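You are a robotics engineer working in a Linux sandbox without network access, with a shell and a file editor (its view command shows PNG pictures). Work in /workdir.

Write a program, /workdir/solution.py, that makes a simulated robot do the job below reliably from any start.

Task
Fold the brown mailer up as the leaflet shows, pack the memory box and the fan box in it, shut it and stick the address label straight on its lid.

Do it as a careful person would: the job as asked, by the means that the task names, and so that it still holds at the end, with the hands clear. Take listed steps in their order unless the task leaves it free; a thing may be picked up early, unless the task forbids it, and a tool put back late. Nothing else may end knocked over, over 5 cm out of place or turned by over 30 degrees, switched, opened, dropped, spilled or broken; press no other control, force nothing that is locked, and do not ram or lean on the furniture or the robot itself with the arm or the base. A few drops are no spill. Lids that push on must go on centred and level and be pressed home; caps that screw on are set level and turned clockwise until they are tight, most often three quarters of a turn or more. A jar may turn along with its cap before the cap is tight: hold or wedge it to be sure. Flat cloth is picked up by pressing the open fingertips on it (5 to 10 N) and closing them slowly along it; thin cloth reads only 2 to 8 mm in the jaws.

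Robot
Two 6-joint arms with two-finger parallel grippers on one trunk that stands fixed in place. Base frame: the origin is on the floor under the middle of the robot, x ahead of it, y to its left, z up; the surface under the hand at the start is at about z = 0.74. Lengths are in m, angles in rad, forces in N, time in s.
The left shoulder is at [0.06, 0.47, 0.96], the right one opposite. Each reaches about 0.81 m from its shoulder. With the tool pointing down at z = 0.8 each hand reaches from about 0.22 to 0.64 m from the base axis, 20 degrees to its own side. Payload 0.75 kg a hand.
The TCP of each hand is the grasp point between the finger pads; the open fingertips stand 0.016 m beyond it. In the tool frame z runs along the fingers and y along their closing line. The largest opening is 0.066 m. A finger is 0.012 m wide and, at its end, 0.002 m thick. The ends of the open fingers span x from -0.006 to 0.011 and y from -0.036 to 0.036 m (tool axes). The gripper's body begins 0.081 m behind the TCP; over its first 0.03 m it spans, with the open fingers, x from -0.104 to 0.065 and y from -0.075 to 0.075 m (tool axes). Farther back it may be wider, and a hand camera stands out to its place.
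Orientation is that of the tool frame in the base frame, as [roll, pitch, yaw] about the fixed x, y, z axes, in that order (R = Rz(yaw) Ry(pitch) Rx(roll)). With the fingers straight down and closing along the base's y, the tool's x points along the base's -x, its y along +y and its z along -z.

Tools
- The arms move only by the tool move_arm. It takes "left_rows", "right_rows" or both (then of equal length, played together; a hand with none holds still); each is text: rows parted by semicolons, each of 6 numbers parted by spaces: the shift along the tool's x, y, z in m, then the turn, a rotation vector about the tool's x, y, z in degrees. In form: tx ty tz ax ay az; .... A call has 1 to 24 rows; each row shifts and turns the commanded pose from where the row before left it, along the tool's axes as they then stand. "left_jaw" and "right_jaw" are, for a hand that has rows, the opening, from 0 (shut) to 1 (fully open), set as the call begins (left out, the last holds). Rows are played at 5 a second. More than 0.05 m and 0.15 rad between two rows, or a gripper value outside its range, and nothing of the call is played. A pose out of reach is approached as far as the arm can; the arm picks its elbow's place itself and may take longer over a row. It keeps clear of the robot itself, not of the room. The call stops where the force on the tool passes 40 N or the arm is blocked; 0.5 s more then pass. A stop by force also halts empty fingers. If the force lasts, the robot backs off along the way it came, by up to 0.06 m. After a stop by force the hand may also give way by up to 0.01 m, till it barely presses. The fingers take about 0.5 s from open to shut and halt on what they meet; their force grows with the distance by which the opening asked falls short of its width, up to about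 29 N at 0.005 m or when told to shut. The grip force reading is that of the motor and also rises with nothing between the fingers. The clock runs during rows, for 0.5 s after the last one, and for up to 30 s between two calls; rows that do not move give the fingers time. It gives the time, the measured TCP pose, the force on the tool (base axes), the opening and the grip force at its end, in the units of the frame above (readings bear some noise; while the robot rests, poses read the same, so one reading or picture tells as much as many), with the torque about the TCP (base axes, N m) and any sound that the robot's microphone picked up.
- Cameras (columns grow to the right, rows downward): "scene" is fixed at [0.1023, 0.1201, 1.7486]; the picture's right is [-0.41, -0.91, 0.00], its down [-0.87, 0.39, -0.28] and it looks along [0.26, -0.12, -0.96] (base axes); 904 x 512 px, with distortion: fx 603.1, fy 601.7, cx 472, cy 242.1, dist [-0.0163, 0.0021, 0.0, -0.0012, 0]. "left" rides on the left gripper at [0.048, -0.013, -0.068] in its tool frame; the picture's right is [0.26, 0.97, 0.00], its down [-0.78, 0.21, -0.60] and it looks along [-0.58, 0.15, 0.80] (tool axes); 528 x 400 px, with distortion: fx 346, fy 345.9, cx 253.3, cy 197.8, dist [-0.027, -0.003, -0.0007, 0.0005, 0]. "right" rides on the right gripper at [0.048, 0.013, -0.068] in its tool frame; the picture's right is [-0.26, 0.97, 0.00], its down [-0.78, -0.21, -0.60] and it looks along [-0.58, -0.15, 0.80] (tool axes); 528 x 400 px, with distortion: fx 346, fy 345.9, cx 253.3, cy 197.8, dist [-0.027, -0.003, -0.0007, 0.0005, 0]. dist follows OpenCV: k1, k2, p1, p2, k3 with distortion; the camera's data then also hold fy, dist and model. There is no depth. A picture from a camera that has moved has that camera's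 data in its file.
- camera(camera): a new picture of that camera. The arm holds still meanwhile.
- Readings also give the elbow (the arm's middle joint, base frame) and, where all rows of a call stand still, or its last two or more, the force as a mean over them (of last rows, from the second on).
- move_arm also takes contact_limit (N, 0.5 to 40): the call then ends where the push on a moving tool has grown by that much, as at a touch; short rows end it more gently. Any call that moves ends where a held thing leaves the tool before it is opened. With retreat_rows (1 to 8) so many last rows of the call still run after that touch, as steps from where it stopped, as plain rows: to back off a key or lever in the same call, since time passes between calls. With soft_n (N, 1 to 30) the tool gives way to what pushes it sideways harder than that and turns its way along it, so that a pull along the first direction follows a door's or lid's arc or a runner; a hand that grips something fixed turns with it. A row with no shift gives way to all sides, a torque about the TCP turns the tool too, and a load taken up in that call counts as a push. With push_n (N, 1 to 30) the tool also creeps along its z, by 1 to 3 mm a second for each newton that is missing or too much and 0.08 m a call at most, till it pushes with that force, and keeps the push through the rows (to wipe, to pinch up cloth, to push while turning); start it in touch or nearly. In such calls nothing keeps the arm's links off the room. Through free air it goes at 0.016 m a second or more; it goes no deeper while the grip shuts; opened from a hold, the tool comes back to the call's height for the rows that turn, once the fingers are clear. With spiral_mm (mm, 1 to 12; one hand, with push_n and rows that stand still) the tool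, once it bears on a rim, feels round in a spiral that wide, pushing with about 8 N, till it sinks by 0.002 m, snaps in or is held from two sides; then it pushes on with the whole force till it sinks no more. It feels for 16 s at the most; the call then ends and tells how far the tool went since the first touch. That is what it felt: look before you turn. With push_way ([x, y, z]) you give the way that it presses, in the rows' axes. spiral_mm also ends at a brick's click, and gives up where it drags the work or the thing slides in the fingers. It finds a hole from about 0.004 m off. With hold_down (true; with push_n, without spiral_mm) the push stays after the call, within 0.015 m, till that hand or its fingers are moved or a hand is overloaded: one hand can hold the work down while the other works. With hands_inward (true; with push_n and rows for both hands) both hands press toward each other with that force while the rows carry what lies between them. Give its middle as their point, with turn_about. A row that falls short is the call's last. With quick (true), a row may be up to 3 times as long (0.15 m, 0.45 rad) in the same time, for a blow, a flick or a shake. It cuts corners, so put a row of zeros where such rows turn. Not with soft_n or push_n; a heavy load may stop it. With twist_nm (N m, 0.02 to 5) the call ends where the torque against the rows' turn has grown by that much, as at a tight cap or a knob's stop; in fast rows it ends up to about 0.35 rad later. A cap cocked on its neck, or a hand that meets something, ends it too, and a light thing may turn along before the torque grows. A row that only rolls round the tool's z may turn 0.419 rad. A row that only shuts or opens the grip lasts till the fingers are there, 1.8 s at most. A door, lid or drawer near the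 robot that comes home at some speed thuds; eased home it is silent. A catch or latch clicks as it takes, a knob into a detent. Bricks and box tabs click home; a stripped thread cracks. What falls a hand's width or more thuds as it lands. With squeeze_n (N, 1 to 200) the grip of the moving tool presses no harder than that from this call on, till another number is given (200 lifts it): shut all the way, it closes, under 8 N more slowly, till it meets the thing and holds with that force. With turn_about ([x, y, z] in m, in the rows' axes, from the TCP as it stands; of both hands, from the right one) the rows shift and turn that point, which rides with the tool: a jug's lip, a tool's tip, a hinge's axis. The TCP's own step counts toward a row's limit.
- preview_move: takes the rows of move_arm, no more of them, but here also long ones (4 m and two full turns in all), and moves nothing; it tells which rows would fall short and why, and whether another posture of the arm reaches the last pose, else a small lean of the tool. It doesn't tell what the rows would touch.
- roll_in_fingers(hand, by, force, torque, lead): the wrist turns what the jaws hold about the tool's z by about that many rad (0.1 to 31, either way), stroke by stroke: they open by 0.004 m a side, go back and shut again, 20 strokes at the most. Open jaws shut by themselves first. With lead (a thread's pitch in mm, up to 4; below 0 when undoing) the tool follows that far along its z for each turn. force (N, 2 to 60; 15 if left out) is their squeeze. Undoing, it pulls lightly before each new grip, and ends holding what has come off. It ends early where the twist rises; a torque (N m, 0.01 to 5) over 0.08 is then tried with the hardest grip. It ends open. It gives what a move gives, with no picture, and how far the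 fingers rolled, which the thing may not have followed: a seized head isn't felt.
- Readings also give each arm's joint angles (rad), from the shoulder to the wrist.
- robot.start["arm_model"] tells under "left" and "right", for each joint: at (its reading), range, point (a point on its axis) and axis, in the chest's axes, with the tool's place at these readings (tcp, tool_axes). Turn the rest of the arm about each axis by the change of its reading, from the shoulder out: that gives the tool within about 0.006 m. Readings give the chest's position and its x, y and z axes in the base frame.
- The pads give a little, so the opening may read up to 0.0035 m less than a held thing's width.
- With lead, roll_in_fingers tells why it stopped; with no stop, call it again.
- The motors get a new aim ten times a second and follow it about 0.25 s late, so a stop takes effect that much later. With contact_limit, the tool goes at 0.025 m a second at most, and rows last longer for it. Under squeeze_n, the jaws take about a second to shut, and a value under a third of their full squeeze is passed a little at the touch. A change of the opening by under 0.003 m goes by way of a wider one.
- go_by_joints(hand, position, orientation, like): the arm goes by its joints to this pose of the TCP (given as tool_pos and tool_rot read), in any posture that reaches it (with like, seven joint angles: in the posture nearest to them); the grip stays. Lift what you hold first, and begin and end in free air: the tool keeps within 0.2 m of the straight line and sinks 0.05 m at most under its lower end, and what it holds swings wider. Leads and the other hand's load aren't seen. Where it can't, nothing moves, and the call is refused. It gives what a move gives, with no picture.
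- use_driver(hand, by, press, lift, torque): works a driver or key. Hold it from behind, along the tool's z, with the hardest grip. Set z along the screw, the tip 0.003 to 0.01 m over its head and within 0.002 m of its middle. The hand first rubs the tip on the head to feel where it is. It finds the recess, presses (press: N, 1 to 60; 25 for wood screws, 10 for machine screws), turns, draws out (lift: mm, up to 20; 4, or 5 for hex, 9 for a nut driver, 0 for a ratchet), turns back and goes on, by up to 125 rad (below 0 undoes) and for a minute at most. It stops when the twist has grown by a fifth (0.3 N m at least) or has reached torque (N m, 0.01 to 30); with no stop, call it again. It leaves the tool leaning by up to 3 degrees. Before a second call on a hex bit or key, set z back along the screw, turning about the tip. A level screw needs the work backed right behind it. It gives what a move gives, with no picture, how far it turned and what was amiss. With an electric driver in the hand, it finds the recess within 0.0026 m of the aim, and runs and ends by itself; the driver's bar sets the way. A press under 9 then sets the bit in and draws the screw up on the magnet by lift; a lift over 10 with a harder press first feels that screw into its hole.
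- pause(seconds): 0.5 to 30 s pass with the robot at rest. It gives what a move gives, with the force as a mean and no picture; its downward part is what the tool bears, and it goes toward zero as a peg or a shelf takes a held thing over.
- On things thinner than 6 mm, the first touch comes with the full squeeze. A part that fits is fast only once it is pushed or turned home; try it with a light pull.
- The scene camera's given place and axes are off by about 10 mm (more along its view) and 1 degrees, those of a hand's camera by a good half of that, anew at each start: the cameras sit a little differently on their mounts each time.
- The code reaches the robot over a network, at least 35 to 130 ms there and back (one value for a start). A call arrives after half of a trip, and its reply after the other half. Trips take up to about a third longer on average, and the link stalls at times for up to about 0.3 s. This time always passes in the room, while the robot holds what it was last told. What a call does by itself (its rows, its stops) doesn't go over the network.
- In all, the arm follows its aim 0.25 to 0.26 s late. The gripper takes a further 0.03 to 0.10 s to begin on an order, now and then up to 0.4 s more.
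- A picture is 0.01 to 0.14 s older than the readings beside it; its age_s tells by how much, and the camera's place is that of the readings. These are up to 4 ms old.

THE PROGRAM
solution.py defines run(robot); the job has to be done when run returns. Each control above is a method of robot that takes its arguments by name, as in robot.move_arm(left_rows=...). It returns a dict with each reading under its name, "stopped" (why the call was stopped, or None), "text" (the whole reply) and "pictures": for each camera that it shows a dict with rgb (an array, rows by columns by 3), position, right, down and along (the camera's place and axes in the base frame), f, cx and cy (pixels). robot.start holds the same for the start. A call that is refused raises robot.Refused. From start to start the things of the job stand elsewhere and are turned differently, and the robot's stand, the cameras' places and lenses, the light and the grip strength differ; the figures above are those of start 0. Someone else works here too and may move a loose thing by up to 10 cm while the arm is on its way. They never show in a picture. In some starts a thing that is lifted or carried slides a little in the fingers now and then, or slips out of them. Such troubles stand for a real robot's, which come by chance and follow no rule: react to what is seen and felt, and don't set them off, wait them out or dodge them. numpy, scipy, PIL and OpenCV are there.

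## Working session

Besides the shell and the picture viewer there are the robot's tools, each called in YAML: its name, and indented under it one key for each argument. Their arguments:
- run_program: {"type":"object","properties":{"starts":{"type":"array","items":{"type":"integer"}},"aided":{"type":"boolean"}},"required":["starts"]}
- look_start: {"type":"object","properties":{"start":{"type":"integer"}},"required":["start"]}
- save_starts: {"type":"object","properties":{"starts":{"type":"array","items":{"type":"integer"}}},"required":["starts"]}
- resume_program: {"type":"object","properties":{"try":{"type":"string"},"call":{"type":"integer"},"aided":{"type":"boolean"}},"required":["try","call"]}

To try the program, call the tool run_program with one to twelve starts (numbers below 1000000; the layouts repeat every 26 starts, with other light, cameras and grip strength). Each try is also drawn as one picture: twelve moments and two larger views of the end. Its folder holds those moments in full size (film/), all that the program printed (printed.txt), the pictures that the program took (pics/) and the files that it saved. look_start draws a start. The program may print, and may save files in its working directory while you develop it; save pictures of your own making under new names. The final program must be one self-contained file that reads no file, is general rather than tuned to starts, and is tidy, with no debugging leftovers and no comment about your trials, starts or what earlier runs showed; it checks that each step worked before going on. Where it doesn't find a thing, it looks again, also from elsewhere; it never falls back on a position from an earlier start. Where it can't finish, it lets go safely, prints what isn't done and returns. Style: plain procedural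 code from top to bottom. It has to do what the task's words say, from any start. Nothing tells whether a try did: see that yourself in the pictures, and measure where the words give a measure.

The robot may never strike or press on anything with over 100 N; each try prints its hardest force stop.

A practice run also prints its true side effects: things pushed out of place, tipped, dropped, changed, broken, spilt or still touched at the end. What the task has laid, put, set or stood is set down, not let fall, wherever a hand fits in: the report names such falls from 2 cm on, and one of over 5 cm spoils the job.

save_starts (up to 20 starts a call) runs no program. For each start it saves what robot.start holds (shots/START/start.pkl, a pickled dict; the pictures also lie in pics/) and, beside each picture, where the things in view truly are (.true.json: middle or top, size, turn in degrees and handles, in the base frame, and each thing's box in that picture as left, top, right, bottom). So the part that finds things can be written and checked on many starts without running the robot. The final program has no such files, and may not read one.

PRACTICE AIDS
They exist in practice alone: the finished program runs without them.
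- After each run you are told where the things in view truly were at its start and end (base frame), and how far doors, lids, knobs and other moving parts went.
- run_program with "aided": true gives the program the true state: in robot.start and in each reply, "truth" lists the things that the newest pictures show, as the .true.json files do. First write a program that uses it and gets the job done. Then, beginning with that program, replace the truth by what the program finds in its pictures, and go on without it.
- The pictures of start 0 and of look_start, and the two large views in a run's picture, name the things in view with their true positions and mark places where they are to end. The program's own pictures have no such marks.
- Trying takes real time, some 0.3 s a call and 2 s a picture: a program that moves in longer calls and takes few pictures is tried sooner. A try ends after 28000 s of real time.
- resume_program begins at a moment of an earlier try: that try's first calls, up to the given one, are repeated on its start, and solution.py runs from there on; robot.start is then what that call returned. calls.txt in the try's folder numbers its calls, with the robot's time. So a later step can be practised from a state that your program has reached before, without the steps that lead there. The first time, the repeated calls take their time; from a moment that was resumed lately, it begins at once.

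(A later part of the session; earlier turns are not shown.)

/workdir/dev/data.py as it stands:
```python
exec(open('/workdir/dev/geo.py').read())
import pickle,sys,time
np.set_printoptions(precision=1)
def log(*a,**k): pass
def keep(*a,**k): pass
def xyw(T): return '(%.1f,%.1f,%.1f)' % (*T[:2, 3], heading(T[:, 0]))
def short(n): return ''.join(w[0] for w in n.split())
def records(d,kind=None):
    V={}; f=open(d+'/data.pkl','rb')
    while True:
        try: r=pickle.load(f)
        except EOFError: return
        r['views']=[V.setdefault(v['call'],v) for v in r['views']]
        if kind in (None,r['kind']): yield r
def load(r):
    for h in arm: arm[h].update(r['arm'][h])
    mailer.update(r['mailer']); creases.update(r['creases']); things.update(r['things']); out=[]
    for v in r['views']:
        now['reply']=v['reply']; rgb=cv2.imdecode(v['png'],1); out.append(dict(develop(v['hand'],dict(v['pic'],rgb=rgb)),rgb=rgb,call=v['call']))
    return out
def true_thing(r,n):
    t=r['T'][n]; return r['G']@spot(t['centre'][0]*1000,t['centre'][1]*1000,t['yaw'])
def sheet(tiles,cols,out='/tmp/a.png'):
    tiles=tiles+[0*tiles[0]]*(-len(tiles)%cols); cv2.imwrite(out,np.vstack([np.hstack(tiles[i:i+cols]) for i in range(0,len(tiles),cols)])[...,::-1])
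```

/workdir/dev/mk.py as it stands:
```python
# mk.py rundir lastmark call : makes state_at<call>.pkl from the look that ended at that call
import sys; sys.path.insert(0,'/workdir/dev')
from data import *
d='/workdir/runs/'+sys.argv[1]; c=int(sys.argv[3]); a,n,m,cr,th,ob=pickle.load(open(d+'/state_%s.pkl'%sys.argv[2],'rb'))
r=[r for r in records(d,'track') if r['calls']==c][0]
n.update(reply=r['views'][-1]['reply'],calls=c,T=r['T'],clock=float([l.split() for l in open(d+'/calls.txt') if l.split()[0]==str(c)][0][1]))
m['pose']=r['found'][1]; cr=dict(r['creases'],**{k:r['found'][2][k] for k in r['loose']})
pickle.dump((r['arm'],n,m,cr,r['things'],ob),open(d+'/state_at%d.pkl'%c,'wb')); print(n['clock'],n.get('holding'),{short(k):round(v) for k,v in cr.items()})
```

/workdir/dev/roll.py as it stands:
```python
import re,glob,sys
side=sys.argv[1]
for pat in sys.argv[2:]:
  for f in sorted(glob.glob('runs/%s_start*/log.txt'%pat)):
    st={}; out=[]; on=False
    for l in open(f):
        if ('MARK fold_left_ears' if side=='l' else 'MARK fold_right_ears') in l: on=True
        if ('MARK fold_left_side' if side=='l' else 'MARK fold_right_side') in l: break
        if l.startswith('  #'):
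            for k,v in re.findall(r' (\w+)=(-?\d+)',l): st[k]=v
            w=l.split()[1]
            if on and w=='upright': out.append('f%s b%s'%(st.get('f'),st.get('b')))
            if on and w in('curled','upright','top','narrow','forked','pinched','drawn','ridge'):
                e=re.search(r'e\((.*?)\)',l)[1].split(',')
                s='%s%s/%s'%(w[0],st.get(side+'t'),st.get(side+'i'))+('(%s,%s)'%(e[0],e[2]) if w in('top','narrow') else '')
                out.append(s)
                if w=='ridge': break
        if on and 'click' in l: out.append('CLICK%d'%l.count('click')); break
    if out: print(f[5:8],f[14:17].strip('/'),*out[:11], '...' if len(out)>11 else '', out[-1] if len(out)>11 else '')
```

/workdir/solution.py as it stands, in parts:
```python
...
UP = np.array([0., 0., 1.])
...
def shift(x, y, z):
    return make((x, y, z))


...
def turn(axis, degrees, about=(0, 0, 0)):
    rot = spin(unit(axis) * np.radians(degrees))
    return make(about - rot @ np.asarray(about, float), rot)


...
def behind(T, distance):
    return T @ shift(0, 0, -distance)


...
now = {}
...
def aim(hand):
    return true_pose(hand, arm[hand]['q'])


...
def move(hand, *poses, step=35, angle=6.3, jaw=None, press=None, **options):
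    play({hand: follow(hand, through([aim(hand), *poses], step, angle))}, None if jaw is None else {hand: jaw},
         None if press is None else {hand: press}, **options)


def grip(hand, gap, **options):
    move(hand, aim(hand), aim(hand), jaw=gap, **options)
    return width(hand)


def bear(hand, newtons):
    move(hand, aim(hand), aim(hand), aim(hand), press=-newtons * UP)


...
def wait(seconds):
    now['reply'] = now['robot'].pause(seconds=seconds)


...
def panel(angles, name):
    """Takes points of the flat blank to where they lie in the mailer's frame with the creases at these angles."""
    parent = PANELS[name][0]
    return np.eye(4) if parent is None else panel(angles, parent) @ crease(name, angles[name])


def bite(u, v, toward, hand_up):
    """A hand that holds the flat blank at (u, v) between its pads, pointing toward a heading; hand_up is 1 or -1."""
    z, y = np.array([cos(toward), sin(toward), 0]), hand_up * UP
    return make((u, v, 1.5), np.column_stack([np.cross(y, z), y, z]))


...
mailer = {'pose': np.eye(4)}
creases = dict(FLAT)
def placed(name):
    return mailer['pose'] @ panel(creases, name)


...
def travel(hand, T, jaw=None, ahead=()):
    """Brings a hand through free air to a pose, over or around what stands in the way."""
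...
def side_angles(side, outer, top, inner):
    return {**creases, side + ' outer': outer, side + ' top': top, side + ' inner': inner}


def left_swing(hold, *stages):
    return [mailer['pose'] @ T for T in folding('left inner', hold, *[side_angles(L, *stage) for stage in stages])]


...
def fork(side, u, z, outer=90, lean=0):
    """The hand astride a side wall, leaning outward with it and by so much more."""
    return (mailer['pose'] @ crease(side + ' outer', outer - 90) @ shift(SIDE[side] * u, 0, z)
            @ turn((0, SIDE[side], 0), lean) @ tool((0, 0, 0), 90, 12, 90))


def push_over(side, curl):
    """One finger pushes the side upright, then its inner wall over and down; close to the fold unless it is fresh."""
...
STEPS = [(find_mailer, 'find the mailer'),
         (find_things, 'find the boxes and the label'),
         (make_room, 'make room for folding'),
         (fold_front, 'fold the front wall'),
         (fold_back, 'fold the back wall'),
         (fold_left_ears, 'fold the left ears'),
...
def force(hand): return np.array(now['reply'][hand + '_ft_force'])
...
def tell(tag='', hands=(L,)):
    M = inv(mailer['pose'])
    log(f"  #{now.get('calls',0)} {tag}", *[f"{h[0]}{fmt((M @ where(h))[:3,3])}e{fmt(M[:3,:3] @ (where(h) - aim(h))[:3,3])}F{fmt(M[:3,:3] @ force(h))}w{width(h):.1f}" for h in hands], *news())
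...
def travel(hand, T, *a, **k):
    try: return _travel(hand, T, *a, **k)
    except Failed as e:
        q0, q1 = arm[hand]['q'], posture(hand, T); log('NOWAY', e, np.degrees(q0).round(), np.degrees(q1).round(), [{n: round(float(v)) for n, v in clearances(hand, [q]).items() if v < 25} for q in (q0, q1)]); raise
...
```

```bash
cd /workdir; python3 dev/mk.py 078_start213 fold_left_ears 299; sed -n 295,316p runs/078_start213/calls.txt | cut -c1-150; cat dev/dbg.py; grep -n "def crease_top" -A22 final_a.py; grep -n "def roll_side" -A22 final_a.py
```

```text
628.7 (203, -5, 6) {'f': 88, 'b': 88, 'l': 0, 't': 0, 'lfe': 91, 'lbe': 90, 'lo': 48, 'lt': 2, 'li': 31, 'lw': 0, 'rfe': -7, 'rbe': -14, 'ro': 0, 'rt': 0, 'ri': 0, 'rw': 0}
295 623.6 s pause
296 623.6 s camera
297 627.6 s move_arm
298 628.7 s pause
299 628.7 s camera
300 633.1 s move_arm
301 635.1 s move_arm
302 637.0 s move_arm
303 638.0 s move_arm
304 641.9 s move_arm
305 646.4 s pause
306 649.6 s move_arm
307 650.8 s move_arm
308 651.9 s move_arm
309 656.4 s move_arm
310 657.4 s pause
311 657.4 s camera
312 659.5 s move_arm
313 660.5 s pause
314 660.5 s camera
315 666.5 s move_arm
316 670.1 s move_arm

import pickle, copy, base64, zlib, time, traceback
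np.set_printoptions(precision=1, suppress=True, linewidth=250)
MOCK = False; DATA = []; OVERRIDE = False
def log(*a, **k):
    with open('log.txt', 'a') as f: print(*a, file=f, **k)
_print = print
def print(*a, **k): return _print(*a, **k) if k or a[0] == 'FAILED' else log('>>', *a)
def force(hand): return np.array(now['reply'][hand + '_ft_force'])
def fmt(v): return '(' + ','.join('%.0f' % a for a in v) + ')'
def xyw(T): return '(%.1f,%.1f,%.1f)' % (*T[:2, 3], heading(T[:, 0]))
def short(n): return ''.join(w[0] for w in n.split())
def tell(tag='', hands=(L,)):
    M = inv(mailer['pose'])
    log(f"  #{now.get('calls',0)} {tag}", *[f"{h[0]}{fmt((M @ where(h))[:3,3])}e{fmt(M[:3,:3] @ (where(h) - aim(h))[:3,3])}F{fmt(M[:3,:3] @ force(h))}w{width(h):.1f}" for h in hands], *news())
def news():
    out = []; told = now.setdefault('told', {})
    if 'T' not in now: return out
    D = inv(mailer['pose']) @ true_thing('brown mailer'); t = now['T']['brown mailer']
    if np.hypot(*D[:2, 3]) > 2.5 or abs(heading(D[:, 0])) > 1.5 or t['tilt'] > 1: out.append('M' + fmt((*D[:2, 3], heading(D[:, 0]))) + 't%d' % t['tilt'])
    for n in PANELS:
        t = now['T'].get('brown mailer ' + TRUE.get(n, n))
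        if t and abs(t['now'] - told.get(n, 0)) > 3: told[n] = t['now']; out.append('%s=%.0f' % (short(n), t['now']))
    t = now['T'].get('address label')
    if t and t['centre'][1] > 0: D = inv(true_thing('brown mailer')) @ true_thing('address label'); out.append('label' + xyw(D) + 'z%.0f t%.0f' % (t['centre'][2] * 1000 - 740, t['tilt']))
    return out
def tips(h):
    T = inv(mailer['pose']) @ where(h); return ' tips z %.1f %.1f' % tuple(apply(T, [(0, -width(h) / 2, 0), (0, width(h) / 2, 0)])[:, 2])
def snap(c): return now['robot'].camera(camera=c)
class Counted:
    def __init__(self, robot): self.robot = robot; self.start = robot.start; self.Refused = robot.Refused
    def __getattr__(self, name):
        def call(**k):
            r = getattr(self.robot, name)(**k); now['calls'] = now.get('calls', 0) + 1; now['clock'] = r.get('clock', now.get('clock'))
            for t in r.get('truth') or []: now.setdefault('T', {})[t['name']] = dict(t, at=now['calls'])
            odd = {a: str(v)[:110] for a, v in r.items() if not a.startswith(('left_', 'right_', 'chest', 'stops so', 'stopped in')) and 'allow a turn' not in a and a not in ('text', 'clock', 'pictures', 'truth') and v}
            if odd and name != 'camera': log('  !!', now['calls'], odd)
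            return r
        return call
_develop = develop
def develop(hand, picture):
    v = _develop(hand, picture); v['call'] = now.get('calls'); v['pic'] = {k: x for k, x in picture.items() if k != 'rgb'}
    v['reply'] = {k: x for k, x in now['reply'].items() if k.startswith(('left_', 'right_'))}; now['shots'] = now.get('shots', 0) + 1
    if not MOCK: v['png'] = cv2.imencode('.png', picture['rgb'])[1]
    return v
def keep(kind, views, **k):
    if MOCK: return
    with open('data.pkl', 'ab') as f:
        pickle.dump(dict(k, kind=kind, views=[{a: v[a] for a in ('hand', 'call', 'pic', 'reply', 'png')} if not v.get('kept') else {'call': v['call']} for v in views], arm=arm, T=now.get('T'), G=now.get('G'), calls=now['calls'],
                         mailer={a: b for a, b in mailer.items() if a != 'frame'}, creases=creases, things=things), f)
    for v in views: v['kept'] = True
def true_thing(n):
    t = now['T'][n]; return now.get('G', np.eye(4)) @ spot(t['centre'][0] * 1000, t['centre'][1] * 1000, t['yaw'])
def gauge():
    if 'T' not in now: return
    A, B = [], []
    for n, (_, p, out, o) in PANELS.items():
        t = now['T'].get('brown mailer ' + TRUE.get(n, n))
        if t and 'ear' not in n and 'wing' not in n: A.append((*p, 0)); B.append(np.array(t['pivot'][:2]) * 1000)
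    M = true_thing('brown mailer'); x = least_squares(lambda x: (apply(M @ spot(*x), A)[:, :2] - B).ravel(), np.zeros(3)).x
    now['G'] = mailer['pose'] @ inv(M @ spot(*x)); log('gauge', xyw(inv(M @ spot(*x)) @ mailer['pose']), x)
TRUE = {'front': 'front wall', 'back': 'back wall', 'tuck': 'tuck flap'}
for s in SIDE: TRUE.update({s + ' outer': s + ' outer wall', s + ' inner': s + ' inner wall', s + ' top': s + ' wall top', s + ' wing': s + ' lid wing'})
TNAME = {'feeder': 'address label', 'label': 'address label', 'leaflet': 'mailer leaflet'}
def seen_thing(name, score, pose, views, near=None):
    n = TNAME.get(name, name); keep('thing', views, name=name, score=score, pose=pose, near=near); t = now.get('T', {}).get(n)
    log(f"  #{now['calls']} seen", name, '%.2f' % score, xyw(pose) if near is None else 'off' + xyw(inv(near) @ pose), *(['err', xyw(inv(true_thing(n) @ shift(0, -96 * (name == 'leaflet'), 0)) @ pose), 'z%.0f t%.0f' % (t['centre'][2] * 1000 - 740, t.get('tilt', 0))] if t else []))
_track = track
def track(views, loose, far=False):
    t0 = time.process_time(); a, P, A = _track(views, loose, far); t0 = time.process_time() - t0; TA = {}; D = None
    if 'T' in now:
        TA = {n: t['now'] for n in PANELS for t in [now['T'].get('brown mailer ' + TRUE.get(n, n))] if t and t['at'] >= views[0]['call']}; M = true_thing('brown mailer'); D = inv(M) @ P
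    dull = [s + p for s in SIDE for p in (' top', ' inner') if creases[s + ' top'] > 75]
    keep('track', views, loose=loose, TA=TA, found=(a, P, A))
    bad = D is not None and (np.hypot(*D[:2, 3]) > 5 or abs(heading(D[:, 0])) > 3 or any(abs(TA[n] - A[n]) > 12 for n in TA if n not in dull) or a < .6)
    log(f"#{now['calls']} look %.2f %.1fs" % (a, t0), 'moved', xyw(inv(mailer['pose']) @ P), *(['err', xyw(D) + 't%d' % now['T']['brown mailer']['tilt']] if D is not None else []),
        *['%s=%.0f' % (short(n), A[n]) + ('/%.0f' % TA[n] if n in TA else '') for n in PANELS if n in loose or n not in dull and (abs(TA.get(n, A[n]) - A[n]) > 4 + 7 * ('ear' in n) or abs(A[n] - creases[n]) > 4)], 'BAD' * bool(bad))
    return (1, M, {**creases, **{n: A[n] for n in loose}, **TA}) if bad and OVERRIDE else (a, P, A)
_play = play
def play(joints, *a, **k):
    for h, Q in joints.items():
        for q in Q:
            if not allowed(q): log('NOT ALLOWED', h, true_pose(h, q)[:3, 3], np.degrees(q)); break
    return _play(joints, *a, **k)
_travel = travel
def travel(hand, T, *a, **k):
    try: return _travel(hand, T, *a, **k)
    except Failed as e:
        q0, q1 = arm[hand]['q'], posture(hand, T); log('NOWAY', e, np.degrees(q0).round(), np.degrees(q1).round(), [{n: round(float(v)) for n, v in clearances(hand, [q]).items() if v < 25} for q in (q0, q1)]); raise
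def mark(name):
    now.setdefault('marks', []).append(name); wait(0.5)
    pickle.dump((arm, {k: v for k, v in now.items() if k not in ('robot',)}, mailer, creases, things, obstacles), open(f'state_{name}.pkl', 'wb')); log('MARK', name, now['calls'], 'clock %.0f cpu %.0f pics' % (now['clock'], time.process_time()), now.get('shots'))
def run(robot):
    if robot.start['clock'] < 5: begin(Counted(robot))
    else:
        now.update(robot=Counted(robot), clicks=0)
        a, n, *rest = min((pickle.loads(zlib.decompress(base64.b64decode(s))) for s in STATE), key=lambda s: abs(s[1]['clock'] - robot.start['clock']))
        for h in arm: arm[h].update(a[h])
        now.update(n)
        for d, e in zip((mailer, creases, things, obstacles), rest): d.update(e)
        if 'warmth' in mailer: mailer['brown'] = np.float32(mailer['warmth'] + .15 * (4.3 if mailer.pop('warmth') > .5 else 4.7)); creases.update({k: 0. for k in creases if abs(creases[k]) < 6})
    for step, _ in STEPS:
        if step.__name__ in now.get('marks', []): continue
        now['tries'] = {'fold_left_side': 6, 'fold_right_side': 6, 'fold_front': 7, 'fold_right_wing': 4}.get(step.__name__, 10)
        try: step()
        except Exception:
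            log(''.join(traceback.format_exc().splitlines(True)[3:])[-1500:])
            if MOCK: raise
            print('FAILED', step.__name__)
            snap('scene'); return
        if step.__name__ == 'find_mailer': gauge(); log(*[arm[h]['errors'] / SPREAD for h in arm], mailer['brown'])
        mark(step.__name__)
        if step.__name__ == LAST: break
1750:def crease_top(side):
1751-    """The leaning jaws form a notch that keeps the outer wall upright and bears on the inner corner of its top."""
1752-    move(L, fork(side, 87, 62, 90, 14), fork(side, 88, 66, 90, 45), step=4, angle=4)
1753-    grip(L, 18)
1754-    move(L, fork(side, 88, 60, 90, 45), step=2)
1755-    bear(L, 18)
1756-    wait(5)
1757-    move(L, fork(side, 88, 63, 90, 45), step=1, press=0 * UP)
1758-    grip(L, 44)
1759-
1760-
1761-def roll_side(side):
1762-    """Straddles the side wall's fold, creases it between the fingers, pinches the wall shut and draws the tabs down."""
1763-    curl = creases[side + ' top'] + creases[side + ' inner']
1764-    if curl < 80:
1765-        push_over(side, curl)
1766-    else:
1767-        press_ridge(side)
1768-        look(side + ' outer', side + ' inner')
1769-        push_upright(side)
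1770-    if curl > 25:
1771-        crease_top(side)
1772-    move(L, fork(side, 82, 55), step=4)
1761:def roll_side(side):
1762-    """Straddles the side wall's fold, creases it between the fingers, pinches the wall shut and draws the tabs down."""
1763-    curl = creases[side + ' top'] + creases[side + ' inner']
1764-    if curl < 80:
1765-        push_over(side, curl)
1766-    else:
1767-        press_ridge(side)
1768-        look(side + ' outer', side + ' inner')
1769-        push_upright(side)
1770-    if curl > 25:
1771-        crease_top(side)
1772-    move(L, fork(side, 82, 55), step=4)
1773-    move(L, fork(side, 77, 48), fork(side, 77, 21), step=4, jaw=38)
1774-    now['clicks'] = 0
1775-    creases.update(side_angles(side, 50, 55, 65))
1776-    move(L, fork(side, 90, 23), step=3, jaw=0)
1777-    for u, squeeze in ((91, 15), (92, 20), (92, 27)):
1778-        grip(L, 0, squeeze_n=200)
1779-        grip(L, 0, squeeze_n=squeeze)
1780-        move(L, fork(side, u, 13), step=2, press=-14 * UP)
1781-        if now['clicks'] >= 2:
1782-            break
1783-        if squeeze < 27:
```

```bash
cd /workdir; python3 dev/roll.py l 078 | cut -c1-260
```

```text
078 197 c54/14 f86 b90 u34/28 t76/47(1,2) n88/55(-2,-4) f96/55 p80/90 d69/108 p80/101 CLICK2  
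078 202 c54/12 f83 b86 u32/27 t70/50(1,3) n75/66(-0,-3) f80/72 p68/112 d74/106 p74/106 d74/106 p74/106 ... CLICK2
078 209 c56/12 f83 b84 u30/25 t74/47(0,3) n87/54(-0,-4) f92/58 p69/111 CLICK2  
078 213 c59/8 f83 b81 u36/25 t72/43(2,3) n78/64(-0,-5) f78/73 p69/111 d69/111 p69/111 d69/111 p69/111 ... r78/101
078 218 c53/14 f82 b84 u29/26 t73/46(1,2) n82/60(-1,-3) f88/60 p69/111 CLICK2  
078 219 c53/14 f83 b89 u34/28 t71/46(2,3) n77/65(-1,-4) f84/65 p69/111 d76/104 p76/104 d76/104 p76/104 ... CLICK2
078 220 c53/14 f83 b91 u29/26 t69/49(2,3) n69/48(-5,4) f85/65 p70/110 CLICK2  
078 221 c55/15 f86 b83 u34/27 t73/49(2,2) n64/28(-7,5) f89/60 p69/111 CLICK2  
078 223 c58/7 f82 b90 u32/24 t75/45(1,4) n82/59(-1,-2) f94/59 p69/111 CLICK2  
078 228 c53/16 f82 b85 u28/26 t69/50(0,2) n71/48(-6,3) f90/60 p69/111 CLICK2  
078 231 c55/11 f83 b90 u34/27 t75/50(0,2) n72/42(-6,4) f91/59 p67/112 CLICK2  
```

```bash
cd /workdir; cat > dev/extra.py <<'E'
def t(tag): now['told'].update({'left outer': 0, 'left top': 0, 'left inner': -99}); tell(tag, [L])
def curl_left_side():
    hold = bite(-161, -38, 0, -1) @ turn((0, 1, 0), -17)
    T = placed('left inner') @ hold
    travel(L, placed('left inner') @ shift(-92, 0, 0) @ hold, 36)
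    move(L, T, step=15)
    move(L, mailer['pose'] @ panel(side_angles(L, 74, 2, 8), 'left inner') @ hold, step=6, jaw=0)
    grip(L, 0)
    t('deep')
    move(L, *left_swing(hold, (74, 10, 0), (71, 62, 0)))
    t('curled')
    move(L, *left_swing(hold, (71, 62, 0), (58, 80, 0)))
    t('curled')
    move(L, *left_swing(hold, (58, 80, 0), (45, 98, 0)))
    t('curled')
    wait(6)
    t('curled')
    move(L, *left_swing(hold, (45, 98, 0), (50, 58, 0)))
    t('back')
    grip(L, 36)
    t('open')
    move(L, behind(aim(L), 85))
    t('left')
    creases.update(side_angles(L, 50, 50, 15))
E
dev/b fold_left_side 078_start213:at299 && python3 -m py_compile solution.py && echo ok
```

```text
07:21:54
okruns/078_start213/state_at299.pkl clock 628.7 ['298', '628.7', 's']
```

resume_program:
  try: "078_start213"
  call: 299
  aided: true

```text
start 213: the program ran to its end; ended at 839 s after 110 calls; force stops 5, the hardest at 41 N; side effects: mailer right inner is still touched; picture: runs/082_start213/film.png
truly, at the start (base frame, m): brown mailer middle [0.384, 0.199, 0.741], turned -90.0 degrees; memory box middle [0.37, -0.095, 0.748], turned 172.0 degrees; brown mailer inside top [0.388, 0.199, 0.743], turned -90.0 degrees; fan box middle [0.366, -0.207, 0.751], turned -177.0 degrees; address label middle [0.323, -0.324, 0.815], turned -87.0 degrees; mailer leaflet middle [0.572, -0.164, 0.873], turned -92.0 degrees; label feeder middle [0.349, -0.323, 0.777], turned -87.0 degrees; brown mailer right inner wall middle [0.384, -0.003, 0.741], turned to 0.0 degrees (shut 90.0, open 0.0); brown mailer right front ear middle [0.295, 0.084, 0.741], turned to -0.0 degrees (shut 90.0, open 0.0); brown mailer right wall top middle [0.384, 0.034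, 0.741], turned to 0.0 degrees (shut 90.0, open 0.0); brown mailer front wall middle [0.294, 0.199, 0.741], turned to 0.0 degrees (shut 90.0, open 0.0); brown mailer right outer wall middle [0.384, 0.071, 0.741], turned to -0.0 degrees (shut 90.0, open 0.0); brown mailer right back ear middle [0.473, 0.084, 0.741], turned to 0.0 degrees (shut 90.0, open 0.0); brown mailer left front ear middle [0.295, 0.314, 0.741], turned to -0.0 degrees (shut 90.0, open 0.0); brown mailer back wall middle [0.475, 0.199, 0.741], turned to -0.0 degrees (shut 90.0, open 0.0); brown mailer left outer wall middle [0.384, 0.326, 0.741], turned to -0.0 degrees (shut 90.0, open 0.0)
truly, at the end (base frame, m): brown mailer middle [0.416, 0.253, 0.741], turned -122.0 degrees; memory box middle [0.37, -0.095, 0.748], turned 172.0 degrees; brown mailer inside top [0.419, 0.25, 0.743], turned -122.0 degrees; fan box middle [0.366, -0.207, 0.751], turned -177.0 degrees; address label middle [0.323, -0.324, 0.815], turned -87.0 degrees; brown mailer right inner wall middle [0.31, 0.081, 0.741], turned to 0.1 degrees (shut 90.0, open 0.0); brown mailer right wall top middle [0.329, 0.112, 0.742], turned to -0.1 degrees (shut 90.0, open 0.0); brown mailer right outer wall middle [0.349, 0.144, 0.742], turned to 0.0 degrees (shut 90.0, open 0.0); brown mailer right front ear middle [0.303, 0.187, 0.774], turned to -7.7 degrees (shut 90.0, open 0.0); brown mailer right back ear middle [0.409, 0.121, 0.773], turned to -1.0 degrees (shut 90.0, open 0.0); brown mailer right lid wing middle [0.427, 0.12, 0.862], turned to 0.4 degrees (shut 90.0, open 0.0); brown mailer tuck flap middle [0.496, 0.203, 0.946], turned to 0.2 degrees (shut 90.0, open 0.0); brown mailer front wall middle [0.366, 0.283, 0.775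], turned to 86.0 degrees (shut 90.0, open 0.0); brown mailer back wall middle [0.469, 0.22, 0.775], turned to 79.1 degrees (shut 90.0, open 0.0); brown mailer lid middle [0.483, 0.211, 0.862], turned to 0.5 degrees (shut 90.0, open 0.0); brown mailer left lid wing middle [0.539, 0.303, 0.862], turned to 0.9 degrees (shut 90.0, open 0.0)
truly, parts that move: brown mailer right inner wall turns from 90 (shut) to 0 (open) degrees: 0 at the start, 0 to 0.8 on the way, 0.1 at the end; brown mailer right front ear turns from 90 (shut) to 0 (open) degrees: -0 at the start, -20.8 to -0 on the way, -7.7 at the end; brown mailer right wall top turns from 90 (shut) to 0 (open) degrees: 0 at the start, -0.6 to 0 on the way, -0.1 at the end; brown mailer front wall turns from 90 (shut) to 0 (open) degrees: 0 at the start, 0 to 145.7 on the way, 86 at the end; brown mailer right outer wall turns from 90 (shut) to 0 (open) degrees: -0 at the start, -1 to 1.7 on the way, 0 at the end; brown mailer right back ear turns from 90 (shut) to 0 (open) degrees: 0 at the start, -1.4 to 0.5 on the way, -1 at the end; brown mailer left front ear turns from 90 (shut) to 0 (open) degrees: -0 at the start, -20.8 to 140 on the way, 83.3 at the end; brown mailer back wall turns from 90 (shut) to 0 (open) degrees: -0 at the start, -0.1 to 140.4 on the way, 79.1 at the end
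FAILED fold_left_side
```

```bash
cd /workdir; cut -c1-200 $(ls -d runs/* | tail -1)/log.txt | head -70
```

```text
  #303 deep l(-115,-39,67)e(-2,-1,1)F(-4,3,-2)w2.4 f=84 b=81 lfe=86 lo=72 lt=6 li=11
  #304 curled l(-118,-38,67)e(-2,-0,1)F(-1,-4,7)w2.7 lo=69 lt=51 li=20
  #305 curled l(-129,-38,61)e(1,0,3)F(1,-6,9)w2.8 lo=58 lt=63 li=23
  !! 306 {'stopped': 'stopped in row 7 (left hand): the force on the tool passed its limit at 41 N (the readings are from after the '}
>> Trying again: stopped in row 7 (left hand): the force on the tool passed its limit at 41 N (the readings are from after the stop); the commanded pose is now the measured one
#315 look 0.84 1.6s moved (-0.2,3.5,-0.8) err (-1.2,0.4,-0.3)t0 b=82/81 lo=54 li=56/28 rbe=-14/-1 BAD
  #316 held r(206,-5,3)e(2,1,-0)F(-6,-1,14)w65.9 M(3,-0,0)t0 lfe=83 lo=50 lt=32 li=28
  #321 deep l(-120,-39,67)e(-7,-1,1)F(0,-6,5)w2.3 M(3,-0,0)t0 lo=65 lt=15 li=6
  #322 curled l(-117,-38,67)e(-1,-0,2)F(-0,-0,4)w2.6 M(3,-0,0)t0 lo=65 lt=56 li=13
  #323 curled l(-128,-37,60)e(1,1,1)F(1,-5,9)w2.4 M(4,0,0)t0 lo=54 lt=68 li=18
  !! 324 {'stopped': 'stopped in row 7 (left hand): the force on the tool passed its limit at 40 N (the readings are from after the '}
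>> Trying again: stopped in row 7 (left hand): the force on the tool passed its limit at 40 N (the readings are from after the stop); the commanded pose is now the measured one
#333 look 0.80 1.2s moved (3.7,6.0,-1.5) err (-0.5,-0.1,0.2)t0 lo=54 li=53 rbe=-14/-1 BAD
  #334 held r(205,-5,3)e(1,1,-0)F(-11,-2,14)w65.9 lo=50 lt=35 li=23
  #338 deep l(-118,-37,69)e(-5,1,3)F(1,-5,3)w2.5 lfe=86 lo=68 lt=14 li=4
  #339 curled l(-117,-36,67)e(-2,2,2)F(-1,0,6)w2.6 M(2,-1,-0)t0 lo=66 lt=58 li=11
  #340 curled l(-129,-37,61)e(1,1,2)F(1,-8,9)w2.3 M(2,-1,-0)t0 lo=54 lt=70 li=15
  !! 341 {'stopped': 'stopped in row 7 (left hand): the force on the tool passed its limit at 40 N (the readings are from after the '}
>> Trying again: stopped in row 7 (left hand): the force on the tool passed its limit at 40 N (the readings are from after the stop); the commanded pose is now the measured one
#350 look 0.82 0.8s moved (2.4,4.3,-1.0) err (-0.3,0.4,0.1)t0 lo=55 li=52 rbe=-14/-1 BAD
  #351 held r(207,-4,3)e(3,1,-0)F(-10,-1,12)w65.9 M(3,-0,-0)t0 lo=50 lt=36 li=21
  #355 deep l(-118,-38,66)e(-5,0,0)F(1,-5,4)w2.7 M(4,1,-0)t0 lo=66 lt=16 li=4
  #356 curled l(-115,-38,67)e(1,0,1)F(-1,1,3)w2.7 M(4,1,-0)t0 lo=67 lt=59 li=8
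  #357 curled l(-127,-37,60)e(3,1,1)F(3,-8,12)w2.7 M(4,1,-0)t0 lo=56 lt=72 li=12
  !! 358 {'stopped': 'stopped in row 7 (left hand): the force on the tool passed its limit at 40 N (the readings are from after the '}
>> Trying again: stopped in row 7 (left hand): the force on the tool passed its limit at 40 N (the readings are from after the stop); the commanded pose is now the measured one
#367 look 0.79 1.2s moved (3.9,7.4,-1.7) err (-0.3,-0.9,0.4)t0 lo=54 li=54/20 rbe=-14/-1 BAD
#384 look 0.77 0.7s moved (0.5,0.5,0.7) err (-0.0,-0.7,0.6)t0 lo=54/49 lt=2/38 li=53/20 rbe=-14/-1 BAD
  #391 held r(207,-2,4)e(6,1,-7)F(-6,-0,16)w65.9 lo=49 lt=38 li=20
  #396 deep l(-118,-37,68)e(-6,1,1)F(0,-6,2)w2.2 M(2,-1,0)t0 lo=67 lt=16 li=3
  #397 curled l(-118,-37,66)e(-2,1,0)F(-2,-2,5)w2.2 M(2,-1,0)t0 lo=64 lt=62 li=8
  #398 curled l(-128,-36,61)e(2,2,2)F(0,-5,10)w2.4 M(3,-0,0)t0 lo=55 lt=70 li=14
  !! 399 {'stopped': 'stopped in row 7 (left hand): the force on the tool passed its limit at 40 N (the readings are from after the '}
>> Trying again: stopped in row 7 (left hand): the force on the tool passed its limit at 40 N (the readings are from after the stop); the commanded pose is now the measured one
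#408 look 0.77 0.7s moved (1.9,4.4,-1.2) err (-0.5,-0.1,0.4)t0 lo=45 li=67 rbe=-14/-1 BAD
         ~~~~^^
  File "solution.py", line 1860, in fold_left_side
    with attempt('left outer', 'left inner'):
         ~~~~~~~^^^^^^^^^^^^^^^^^^^^^^^^^^^^
    return next(self.gen)
  File "solution.py", line 971, in attempt
    raise Failed('it did not work in several tries')
<run_path>.Failed: it did not work in several tries
```

```bash
cd /workdir; grep -h " narrow" runs/078_*/log.txt | cut -c1-120 | head -24; grep -n "def bear" -A14 dev/*.py | head -40; grep -n "^def move" -A32 dev/core.py
```

```text
  #327 narrow l(-90,-1,56)e(-2,-1,-4)F(4,4,22)w20.9 lt=88 li=55
  #301 narrow l(-88,-1,57)e(-0,-1,-3)F(4,4,21)w20.4 lt=75 li=66
  #336 narrow l(-88,-0,56)e(-0,-0,-4)F(1,5,23)w20.4 lt=87 li=54
  #322 narrow l(-88,-2,55)e(-0,-2,-5)F(2,5,21)w21.1 lt=78 li=64
  #354 narrow l(-89,-1,57)e(-1,-1,-3)F(3,4,23)w20.2 lt=82 li=60 ro=-4
  #325 narrow l(-89,-2,56)e(-1,-2,-4)F(-0,9,22)w19.9 lt=77 li=65
  #316 narrow l(-93,2,64)e(-5,2,4)F(1,5,27)w21.2 lt=69 li=48
  #330 narrow l(-95,5,65)e(-7,5,5)F(1,4,27)w21.3 lt=64
  #324 narrow l(-89,-1,58)e(-1,-1,-2)F(4,5,22)w20.8 lt=82 li=59
  #340 narrow l(-94,4,63)e(-6,4,3)F(2,5,25)w20.6 lt=71 li=48
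  #320 narrow l(-94,3,64)e(-6,3,4)F(0,5,26)w21.1 lt=72 li=42
dev/core.py:347:def bear(hand, newtons):
dev/core.py-348-    move(hand, aim(hand), aim(hand), aim(hand), press=-newtons * UP)
dev/core.py-349-
dev/core.py-350-
dev/core.py-351-def home_in(hand, T, within=1, axes=(1, 1, 1)):
dev/core.py-352-    """Aims past a pose by as much as the fingertips fall short of it."""
dev/core.py-353-    for _ in range(3):
dev/core.py-354-        short = (T - where(hand))[:3, 3] * axes
dev/core.py-355-        if np.linalg.norm(short) > within:
dev/core.py-356-            move(hand, make(np.clip(0.8 * short, -4, 4)) @ aim(hand))
dev/core.py-357-
dev/core.py-358-
dev/core.py-359-def settle(hand, T, within=1, axes=(1, 1, 1)):
dev/core.py-360-    move(hand, T, step=8)
dev/core.py-361-    home_in(hand, T, within, axes)
337:def move(hand, *poses, step=35, angle=6.3, jaw=None, press=None, **options):
338-    play({hand: follow(hand, through([aim(hand), *poses], step, angle))}, None if jaw is None else {hand: jaw},
339-         None if press is None else {hand: press}, **options)
340-
341-
342-def grip(hand, gap, **options):
343-    move(hand, aim(hand), aim(hand), jaw=gap, **options)
344-    return width(hand)
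345-
346-
347-def bear(hand, newtons):
348-    move(hand, aim(hand), aim(hand), aim(hand), press=-newtons * UP)
349-
350-
351-def home_in(hand, T, within=1, axes=(1, 1, 1)):
352-    """Aims past a pose by as much as the fingertips fall short of it."""
353-    for _ in range(3):
354-        short = (T - where(hand))[:3, 3] * axes
355-        if np.linalg.norm(short) > within:
356-            move(hand, make(np.clip(0.8 * short, -4, 4)) @ aim(hand))
357-
358-
359-def settle(hand, T, within=1, axes=(1, 1, 1)):
360-    move(hand, T, step=8)
361-    home_in(hand, T, within, axes)
362-
363-
364-def wait(seconds):
365-    now['reply'] = now['robot'].pause(seconds=seconds)
366-
367-
368-def slack(joints):
369-    """Degrees by which the joints stay off their stops, the wrist off straight and the elbow off stretched."""
```

```bash
cd /workdir; cat > dev/extra.py <<'E'
def t(tag): now['told'].update({'left outer': 0, 'left top': 0, 'left inner': -99}); tell(tag, [L])
def fold_left_side():
    side = L
    push_over(side, 45)
    t('pushed')
    move(L, fork(side, 87, 62, 90, 14), fork(side, 88, 66, 90, 45), step=4, angle=4)
    t('lean')
    grip(L, 18)
    t('gap')
    move(L, fork(side, 88, 60, 90, 45), step=2)
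    t('down')
    bear(L, 18)
    t('bear')
    for z in (58, 56, 54, 52):
        move(L, fork(side, 88, z, 90, 45), fork(side, 88, z, 90, 45), step=1)
        t('deeper %d' % z)
        if force(L)[2] > 33: break
    wait(5)
    t('waited')
    move(L, fork(side, 88, 63, 90, 45), step=1, press=0 * UP)
    grip(L, 44)
    t('open')
    move(L, fork(side, 82, 55), step=4)
    move(L, fork(side, 77, 48), fork(side, 77, 21), step=4, jaw=38)
    t('forked')
STEPS[6] = (fold_left_side, '')
E
dev/b fold_left_side 078_start213:at314 && python3 -m py_compile solution.py && echo ok
```

```text
07:34:15
okruns/078_start213/state_at314.pkl clock 660.5 ['313', '660.5', 's']
```

resume_program:
  try: "078_start213"
  call: 314
  aided: true

```text
start 213: the program ran to its end; ended at 702 s after 18 calls; force stops 0; side effects: mailer right inner is still touched; mailer left side is still touched; mailer left inner is still touched; picture: runs/083_start213/film.png
truly, at the start (base frame, m): brown mailer middle [0.384, 0.199, 0.741], turned -90.0 degrees; memory box middle [0.37, -0.095, 0.748], turned 172.0 degrees; brown mailer inside top [0.388, 0.199, 0.743], turned -90.0 degrees; fan box middle [0.366, -0.207, 0.751], turned -177.0 degrees; address label middle [0.323, -0.324, 0.815], turned -87.0 degrees; mailer leaflet middle [0.572, -0.164, 0.873], turned -92.0 degrees; label feeder middle [0.349, -0.323, 0.777], turned -87.0 degrees; brown mailer right inner wall middle [0.384, -0.003, 0.741], turned to 0.0 degrees (shut 90.0, open 0.0); brown mailer right front ear middle [0.295, 0.084, 0.741], turned to -0.0 degrees (shut 90.0, open 0.0); brown mailer right wall top middle [0.384, 0.034, 0.741], turned to 0.0 degrees (shut 90.0, open 0.0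); brown mailer front wall middle [0.294, 0.199, 0.741], turned to 0.0 degrees (shut 90.0, open 0.0); brown mailer right outer wall middle [0.384, 0.071, 0.741], turned to -0.0 degrees (shut 90.0, open 0.0); brown mailer right back ear middle [0.473, 0.084, 0.741], turned to 0.0 degrees (shut 90.0, open 0.0); brown mailer left front ear middle [0.295, 0.314, 0.741], turned to -0.0 degrees (shut 90.0, open 0.0); brown mailer back wall middle [0.475, 0.199, 0.741], turned to -0.0 degrees (shut 90.0, open 0.0); brown mailer left outer wall middle [0.384, 0.326, 0.741], turned to -0.0 degrees (shut 90.0, open 0.0)
truly, at the end (base frame, m): brown mailer middle [0.411, 0.257, 0.742], turned -121.0 degrees; memory box middle [0.37, -0.095, 0.748], turned 172.0 degrees; brown mailer inside top [0.415, 0.255, 0.743], turned -121.0 degrees; fan box middle [0.366, -0.207, 0.751], turned -177.0 degrees; address label middle [0.323, -0.324, 0.815], turned -87.0 degrees; brown mailer left inner wall middle [0.447, 0.318, 0.782], turned to 80.0 degrees (shut 90.0, open 0.0); brown mailer left outer wall middle [0.459, 0.338, 0.776], turned to 90.0 degrees (shut 90.0, open 0.0); brown mailer right inner wall middle [0.309, 0.084, 0.741], turned to 0.4 degrees (shut 90.0, open 0.0); brown mailer left front ear middle [0.427, 0.353, 0.777], turned to 89.6 degrees (shut 90.0, open 0.0); brown mailer left wall top middle [0.457, 0.335, 0.811], turned to 71.2 degrees (shut 90.0, open 0.0); brown mailer left back ear middle [0.488, 0.317, 0.777], turned to 89.6 degrees (shut 90.0, open 0.0); brown mailer right wall top middle [0.328, 0.115, 0.741], turned to -0.4 degrees (shut 90.0, open 0.0); brown mailer right outer wall middle [0.347, 0.147, 0.741], turned to -0.0 degrees (shut 90.0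, open 0.0); brown mailer front wall middle [0.359, 0.288, 0.775], turned to 83.0 degrees (shut 90.0, open 0.0); brown mailer back wall middle [0.464, 0.226, 0.775], turned to 82.4 degrees (shut 90.0, open 0.0); brown mailer right front ear middle [0.298, 0.191, 0.773], turned to -7.8 degrees (shut 90.0, open 0.0)
truly, parts that move: brown mailer right inner wall turns from 90 (shut) to 0 (open) degrees: 0 at the start, 0 to 5.6 on the way, 0.4 at the end; brown mailer right front ear turns from 90 (shut) to 0 (open) degrees: -0 at the start, -7.8 to -0 on the way, -7.8 at the end; brown mailer right wall top turns from 90 (shut) to 0 (open) degrees: 0 at the start, -0.4 to 3.6 on the way, -0.4 at the end; brown mailer front wall turns from 90 (shut) to 0 (open) degrees: 0 at the start, 0 to 83.2 on the way, 83 at the end; brown mailer right outer wall turns from 90 (shut) to 0 (open) degrees: -0 at the start, -11 to 0.2 on the way, -0 at the end; brown mailer right back ear turns from 90 (shut) to 0 (open) degrees: 0 at the start, -1.1 to 0 on the way, -1.1 at the end; brown mailer left front ear turns from 90 (shut) to 0 (open) degrees: -0 at the start, -0 to 89.6 on the way, 89.6 at the end; brown mailer back wall turns from 90 (shut) to 0 (open) degrees: -0 at the start, -0 to 83 on the way, 82.4 at the end
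```

```bash
cd /workdir; cut -c1-200 $(ls -d runs/* | tail -1)/log.txt | head -70
```

```text
  #317 upright l(-97,-2,87)e(10,-2,1)F(-1,-1,-2)w43.9 b=81 lfe=89 lo=89 lt=35 li=24
  #318 top l(-97,1,68)e(2,1,4)F(1,2,6)w44.0 lo=84 lt=69 li=44
  #318 pushed l(-97,1,68)e(2,1,4)F(1,2,6)w44.0 lo=84 lt=69 li=44
  #319 lean l(-88,0,67)e(-0,0,1)F(2,-5,4)w44.4 lo=84 lt=49 li=33
  #320 gap l(-89,1,69)e(-1,1,3)F(-1,-2,6)w18.5 lo=89 lt=55 li=31
  #321 down l(-91,3,65)e(-3,3,5)F(0,-2,9)w19.0 lo=87 lt=70 li=34
  #322 bear l(-88,-2,56)e(-0,-2,-4)F(2,6,20)w20.7 lo=88 lt=78 li=64
  #323 deeper 58 l(-89,-2,55)e(-1,-2,-3)F(4,2,23)w20.9 lo=88 lt=79 li=63 ro=-3
  #324 deeper 56 l(-88,-2,55)e(-0,-2,-1)F(5,-2,28)w21.1 lo=88 lt=80 li=63
  #325 deeper 54 l(-88,-2,54)e(-0,-2,0)F(4,-2,29)w21.2 lo=88 lt=81 li=63
  #326 deeper 52 l(-88,-2,53)e(0,-2,1)F(6,-5,32)w21.9 lo=88 lt=82 li=63
  #327 waited l(-88,-2,51)e(0,-2,-1)F(5,-2,28)w21.9 M(1,-0,-0)t2 f=83 lo=89 lt=88 li=68 ro=-6
  #329 open l(-89,1,64)e(-1,1,1)F(-1,2,0)w44.3 lo=77 lt=56 li=40 ro=0
  #331 forked l(-75,0,20)e(2,0,-1)F(0,-0,4)w38.4 lo=90 lt=71 li=80
MARK fold_left_side 332 clock 702 cpu 1 pics 42
```

```bash
cd /workdir; cat > dev/extra.py <<'E'
def t(tag): now['told'].update({'left outer': 0, 'left top': 0, 'left inner': -99}); tell(tag, [L])
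def fold_left_side():
    side = L
    push_over(side, 45)
    move(L, fork(side, 87, 62, 90, 14), fork(side, 88, 68, 90, 45), step=4, angle=4)
    t('lean')
    grip(L, 11)
    t('gap')
    move(L, fork(side, 88, 65, 90, 45), step=2)
    t('down')
    for f in (6, 12, 18, 24):
        bear(L, f)
        t('bear %d' % f)
        if force(L)[2] > 30: break
    wait(5)
    t('waited')
    move(L, fork(side, 88, 67, 90, 45), step=1, press=0 * UP)
    grip(L, 44)
    t('open')
    move(L, fork(side, 82, 55), step=4)
    move(L, fork(side, 77, 48), fork(side, 77, 21), step=4, jaw=38)
    t('forked')
STEPS[6] = (fold_left_side, '')
E
dev/b fold_left_side 078_start213:at314 && python3 -m py_compile solution.py && echo ok
```

```text
07:36:05
okruns/078_start213/state_at314.pkl clock 660.5 ['313', '660.5', 's']
```

resume_program:
  try: "078_start213"
  call: 314
  aided: true

```text
start 213: the program ran to its end; ended at 697 s after 17 calls; force stops 0; side effects: mailer right inner is still touched; mailer left side is still touched; mailer left inner is still touched; picture: runs/084_start213/film.png
truly, at the start (base frame, m): brown mailer middle [0.384, 0.199, 0.741], turned -90.0 degrees; memory box middle [0.37, -0.095, 0.748], turned 172.0 degrees; brown mailer inside top [0.388, 0.199, 0.743], turned -90.0 degrees; fan box middle [0.366, -0.207, 0.751], turned -177.0 degrees; address label middle [0.323, -0.324, 0.815], turned -87.0 degrees; mailer leaflet middle [0.572, -0.164, 0.873], turned -92.0 degrees; label feeder middle [0.349, -0.323, 0.777], turned -87.0 degrees; brown mailer right inner wall middle [0.384, -0.003, 0.741], turned to 0.0 degrees (shut 90.0, open 0.0); brown mailer right front ear middle [0.295, 0.084, 0.741], turned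 to -0.0 degrees (shut 90.0, open 0.0); brown mailer right wall top middle [0.384, 0.034, 0.741], turned to 0.0 degrees (shut 90.0, open 0.0); brown mailer front wall middle [0.294, 0.199, 0.741], turned to 0.0 degrees (shut 90.0, open 0.0); brown mailer right outer wall middle [0.384, 0.071, 0.741], turned to -0.0 degrees (shut 90.0, open 0.0); brown mailer right back ear middle [0.473, 0.084, 0.741], turned to 0.0 degrees (shut 90.0, open 0.0); brown mailer left front ear middle [0.295, 0.314, 0.741], turned to -0.0 degrees (shut 90.0, open 0.0); brown mailer back wall middle [0.475, 0.199, 0.741], turned to -0.0 degrees (shut 90.0, open 0.0); brown mailer left outer wall middle [0.384, 0.326, 0.741], turned to -0.0 degrees (shut 90.0, open 0.0)
truly, at the end (base frame, m): brown mailer middle [0.411, 0.257, 0.742], turned -120.0 degrees; memory box middle [0.37, -0.095, 0.748], turned 172.0 degrees; brown mailer inside top [0.414, 0.255, 0.743], turned -120.0 degrees; fan box middle [0.366, -0.207, 0.751], turned -177.0 degrees; address label middle [0.323, -0.324, 0.815], turned -87.0 degrees; brown mailer left inner wall middle [0.447, 0.318, 0.782], turned to 65.4 degrees (shut 90.0, open 0.0); brown mailer left outer wall middle [0.459, 0.338, 0.776], turned to 88.6 degrees (shut 90.0, open 0.0); brown mailer right inner wall middle [0.309, 0.083, 0.741], turned to 0.5 degrees (shut 90.0, open 0.0); brown mailer left front ear middle [0.426, 0.353, 0.777], turned to 89.3 degrees (shut 90.0, open 0.0); brown mailer left wall top middle [0.457, 0.336, 0.81], turned to 84.6 degrees (shut 90.0, open 0.0); brown mailer left back ear middle [0.487, 0.317, 0.777], turned to 89.4 degrees (shut 90.0, open 0.0); brown mailer right wall top middle [0.327, 0.115, 0.741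], turned to -0.5 degrees (shut 90.0, open 0.0); brown mailer right outer wall middle [0.346, 0.147, 0.742], turned to 0.0 degrees (shut 90.0, open 0.0); brown mailer front wall middle [0.359, 0.288, 0.775], turned to 83.3 degrees (shut 90.0, open 0.0); brown mailer back wall middle [0.463, 0.226, 0.775], turned to 82.9 degrees (shut 90.0, open 0.0); brown mailer right front ear middle [0.298, 0.191, 0.774], turned to -7.8 degrees (shut 90.0, open 0.0)
truly, parts that move: brown mailer right inner wall turns from 90 (shut) to 0 (open) degrees: 0 at the start, 0 to 0.6 on the way, 0.5 at the end; brown mailer right front ear turns from 90 (shut) to 0 (open) degrees: -0 at the start, -7.8 to -0 on the way, -7.8 at the end; brown mailer right wall top turns from 90 (shut) to 0 (open) degrees: 0 at the start, -0.5 to 0 on the way, -0.5 at the end; brown mailer front wall turns from 90 (shut) to 0 (open) degrees: 0 at the start, 0 to 83.3 on the way, 83.3 at the end; brown mailer right outer wall turns from 90 (shut) to 0 (open) degrees: -0 at the start, -0.3 to -0 on the way, 0 at the end; brown mailer right back ear turns from 90 (shut) to 0 (open) degrees: 0 at the start, -1.1 to 0 on the way, -1.1 at the end; brown mailer left front ear turns from 90 (shut) to 0 (open) degrees: -0 at the start, -0 to 92.2 on the way, 89.3 at the end; brown mailer back wall turns from 90 (shut) to 0 (open) degrees: -0 at the start, -0 to 82.9 on the way, 82.9 at the end
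```

```bash
cd /workdir; cut -c1-200 $(ls -d runs/* | tail -1)/log.txt | head -70
```

```text
  #317 upright l(-98,-0,87)e(9,-0,2)F(-1,2,-2)w43.9 b=81 lfe=89 lo=89 lt=35 li=24
  #318 top l(-97,1,68)e(2,1,4)F(1,1,5)w44.0 lo=85 lt=70 li=44
  #319 lean l(-89,-0,69)e(-1,-0,1)F(2,-5,3)w44.4 lo=84 lt=46 li=31
  #320 gap l(-93,2,70)e(-5,2,2)F(0,-3,3)w16.3 lbe=92 lo=91 lt=46 li=26
  #321 down l(-92,2,70)e(-4,2,5)F(2,-3,8)w11.9 lo=90 lt=47 li=26
  #322 bear 6 l(-93,2,69)e(-5,2,4)F(-3,3,14)w13.7 lo=90 lt=58 li=26
  #323 bear 12 l(-93,2,67)e(-5,2,2)F(-3,6,21)w14.2 lo=89 lt=68 li=26
  #324 bear 18 l(-93,2,66)e(-5,2,1)F(2,4,26)w15.2 lo=89 lt=74 li=26
  #325 bear 24 l(-94,2,65)e(-6,2,-0)F(2,5,33)w16.3 lo=89 lt=78 li=27
  #326 waited l(-95,2,64)e(-7,2,-1)F(-3,12,31)w16.1 lo=88 lt=88 li=27
  #328 open l(-92,2,74)e(-4,2,7)F(0,-0,-2)w43.6 lbe=87 lo=78 lt=50 li=25
  #330 forked l(-76,2,23)e(1,2,2)F(0,2,4)w38.3 f=83 lo=89 lt=84 li=65
MARK fold_left_side 331 clock 697 cpu 0 pics 42
```

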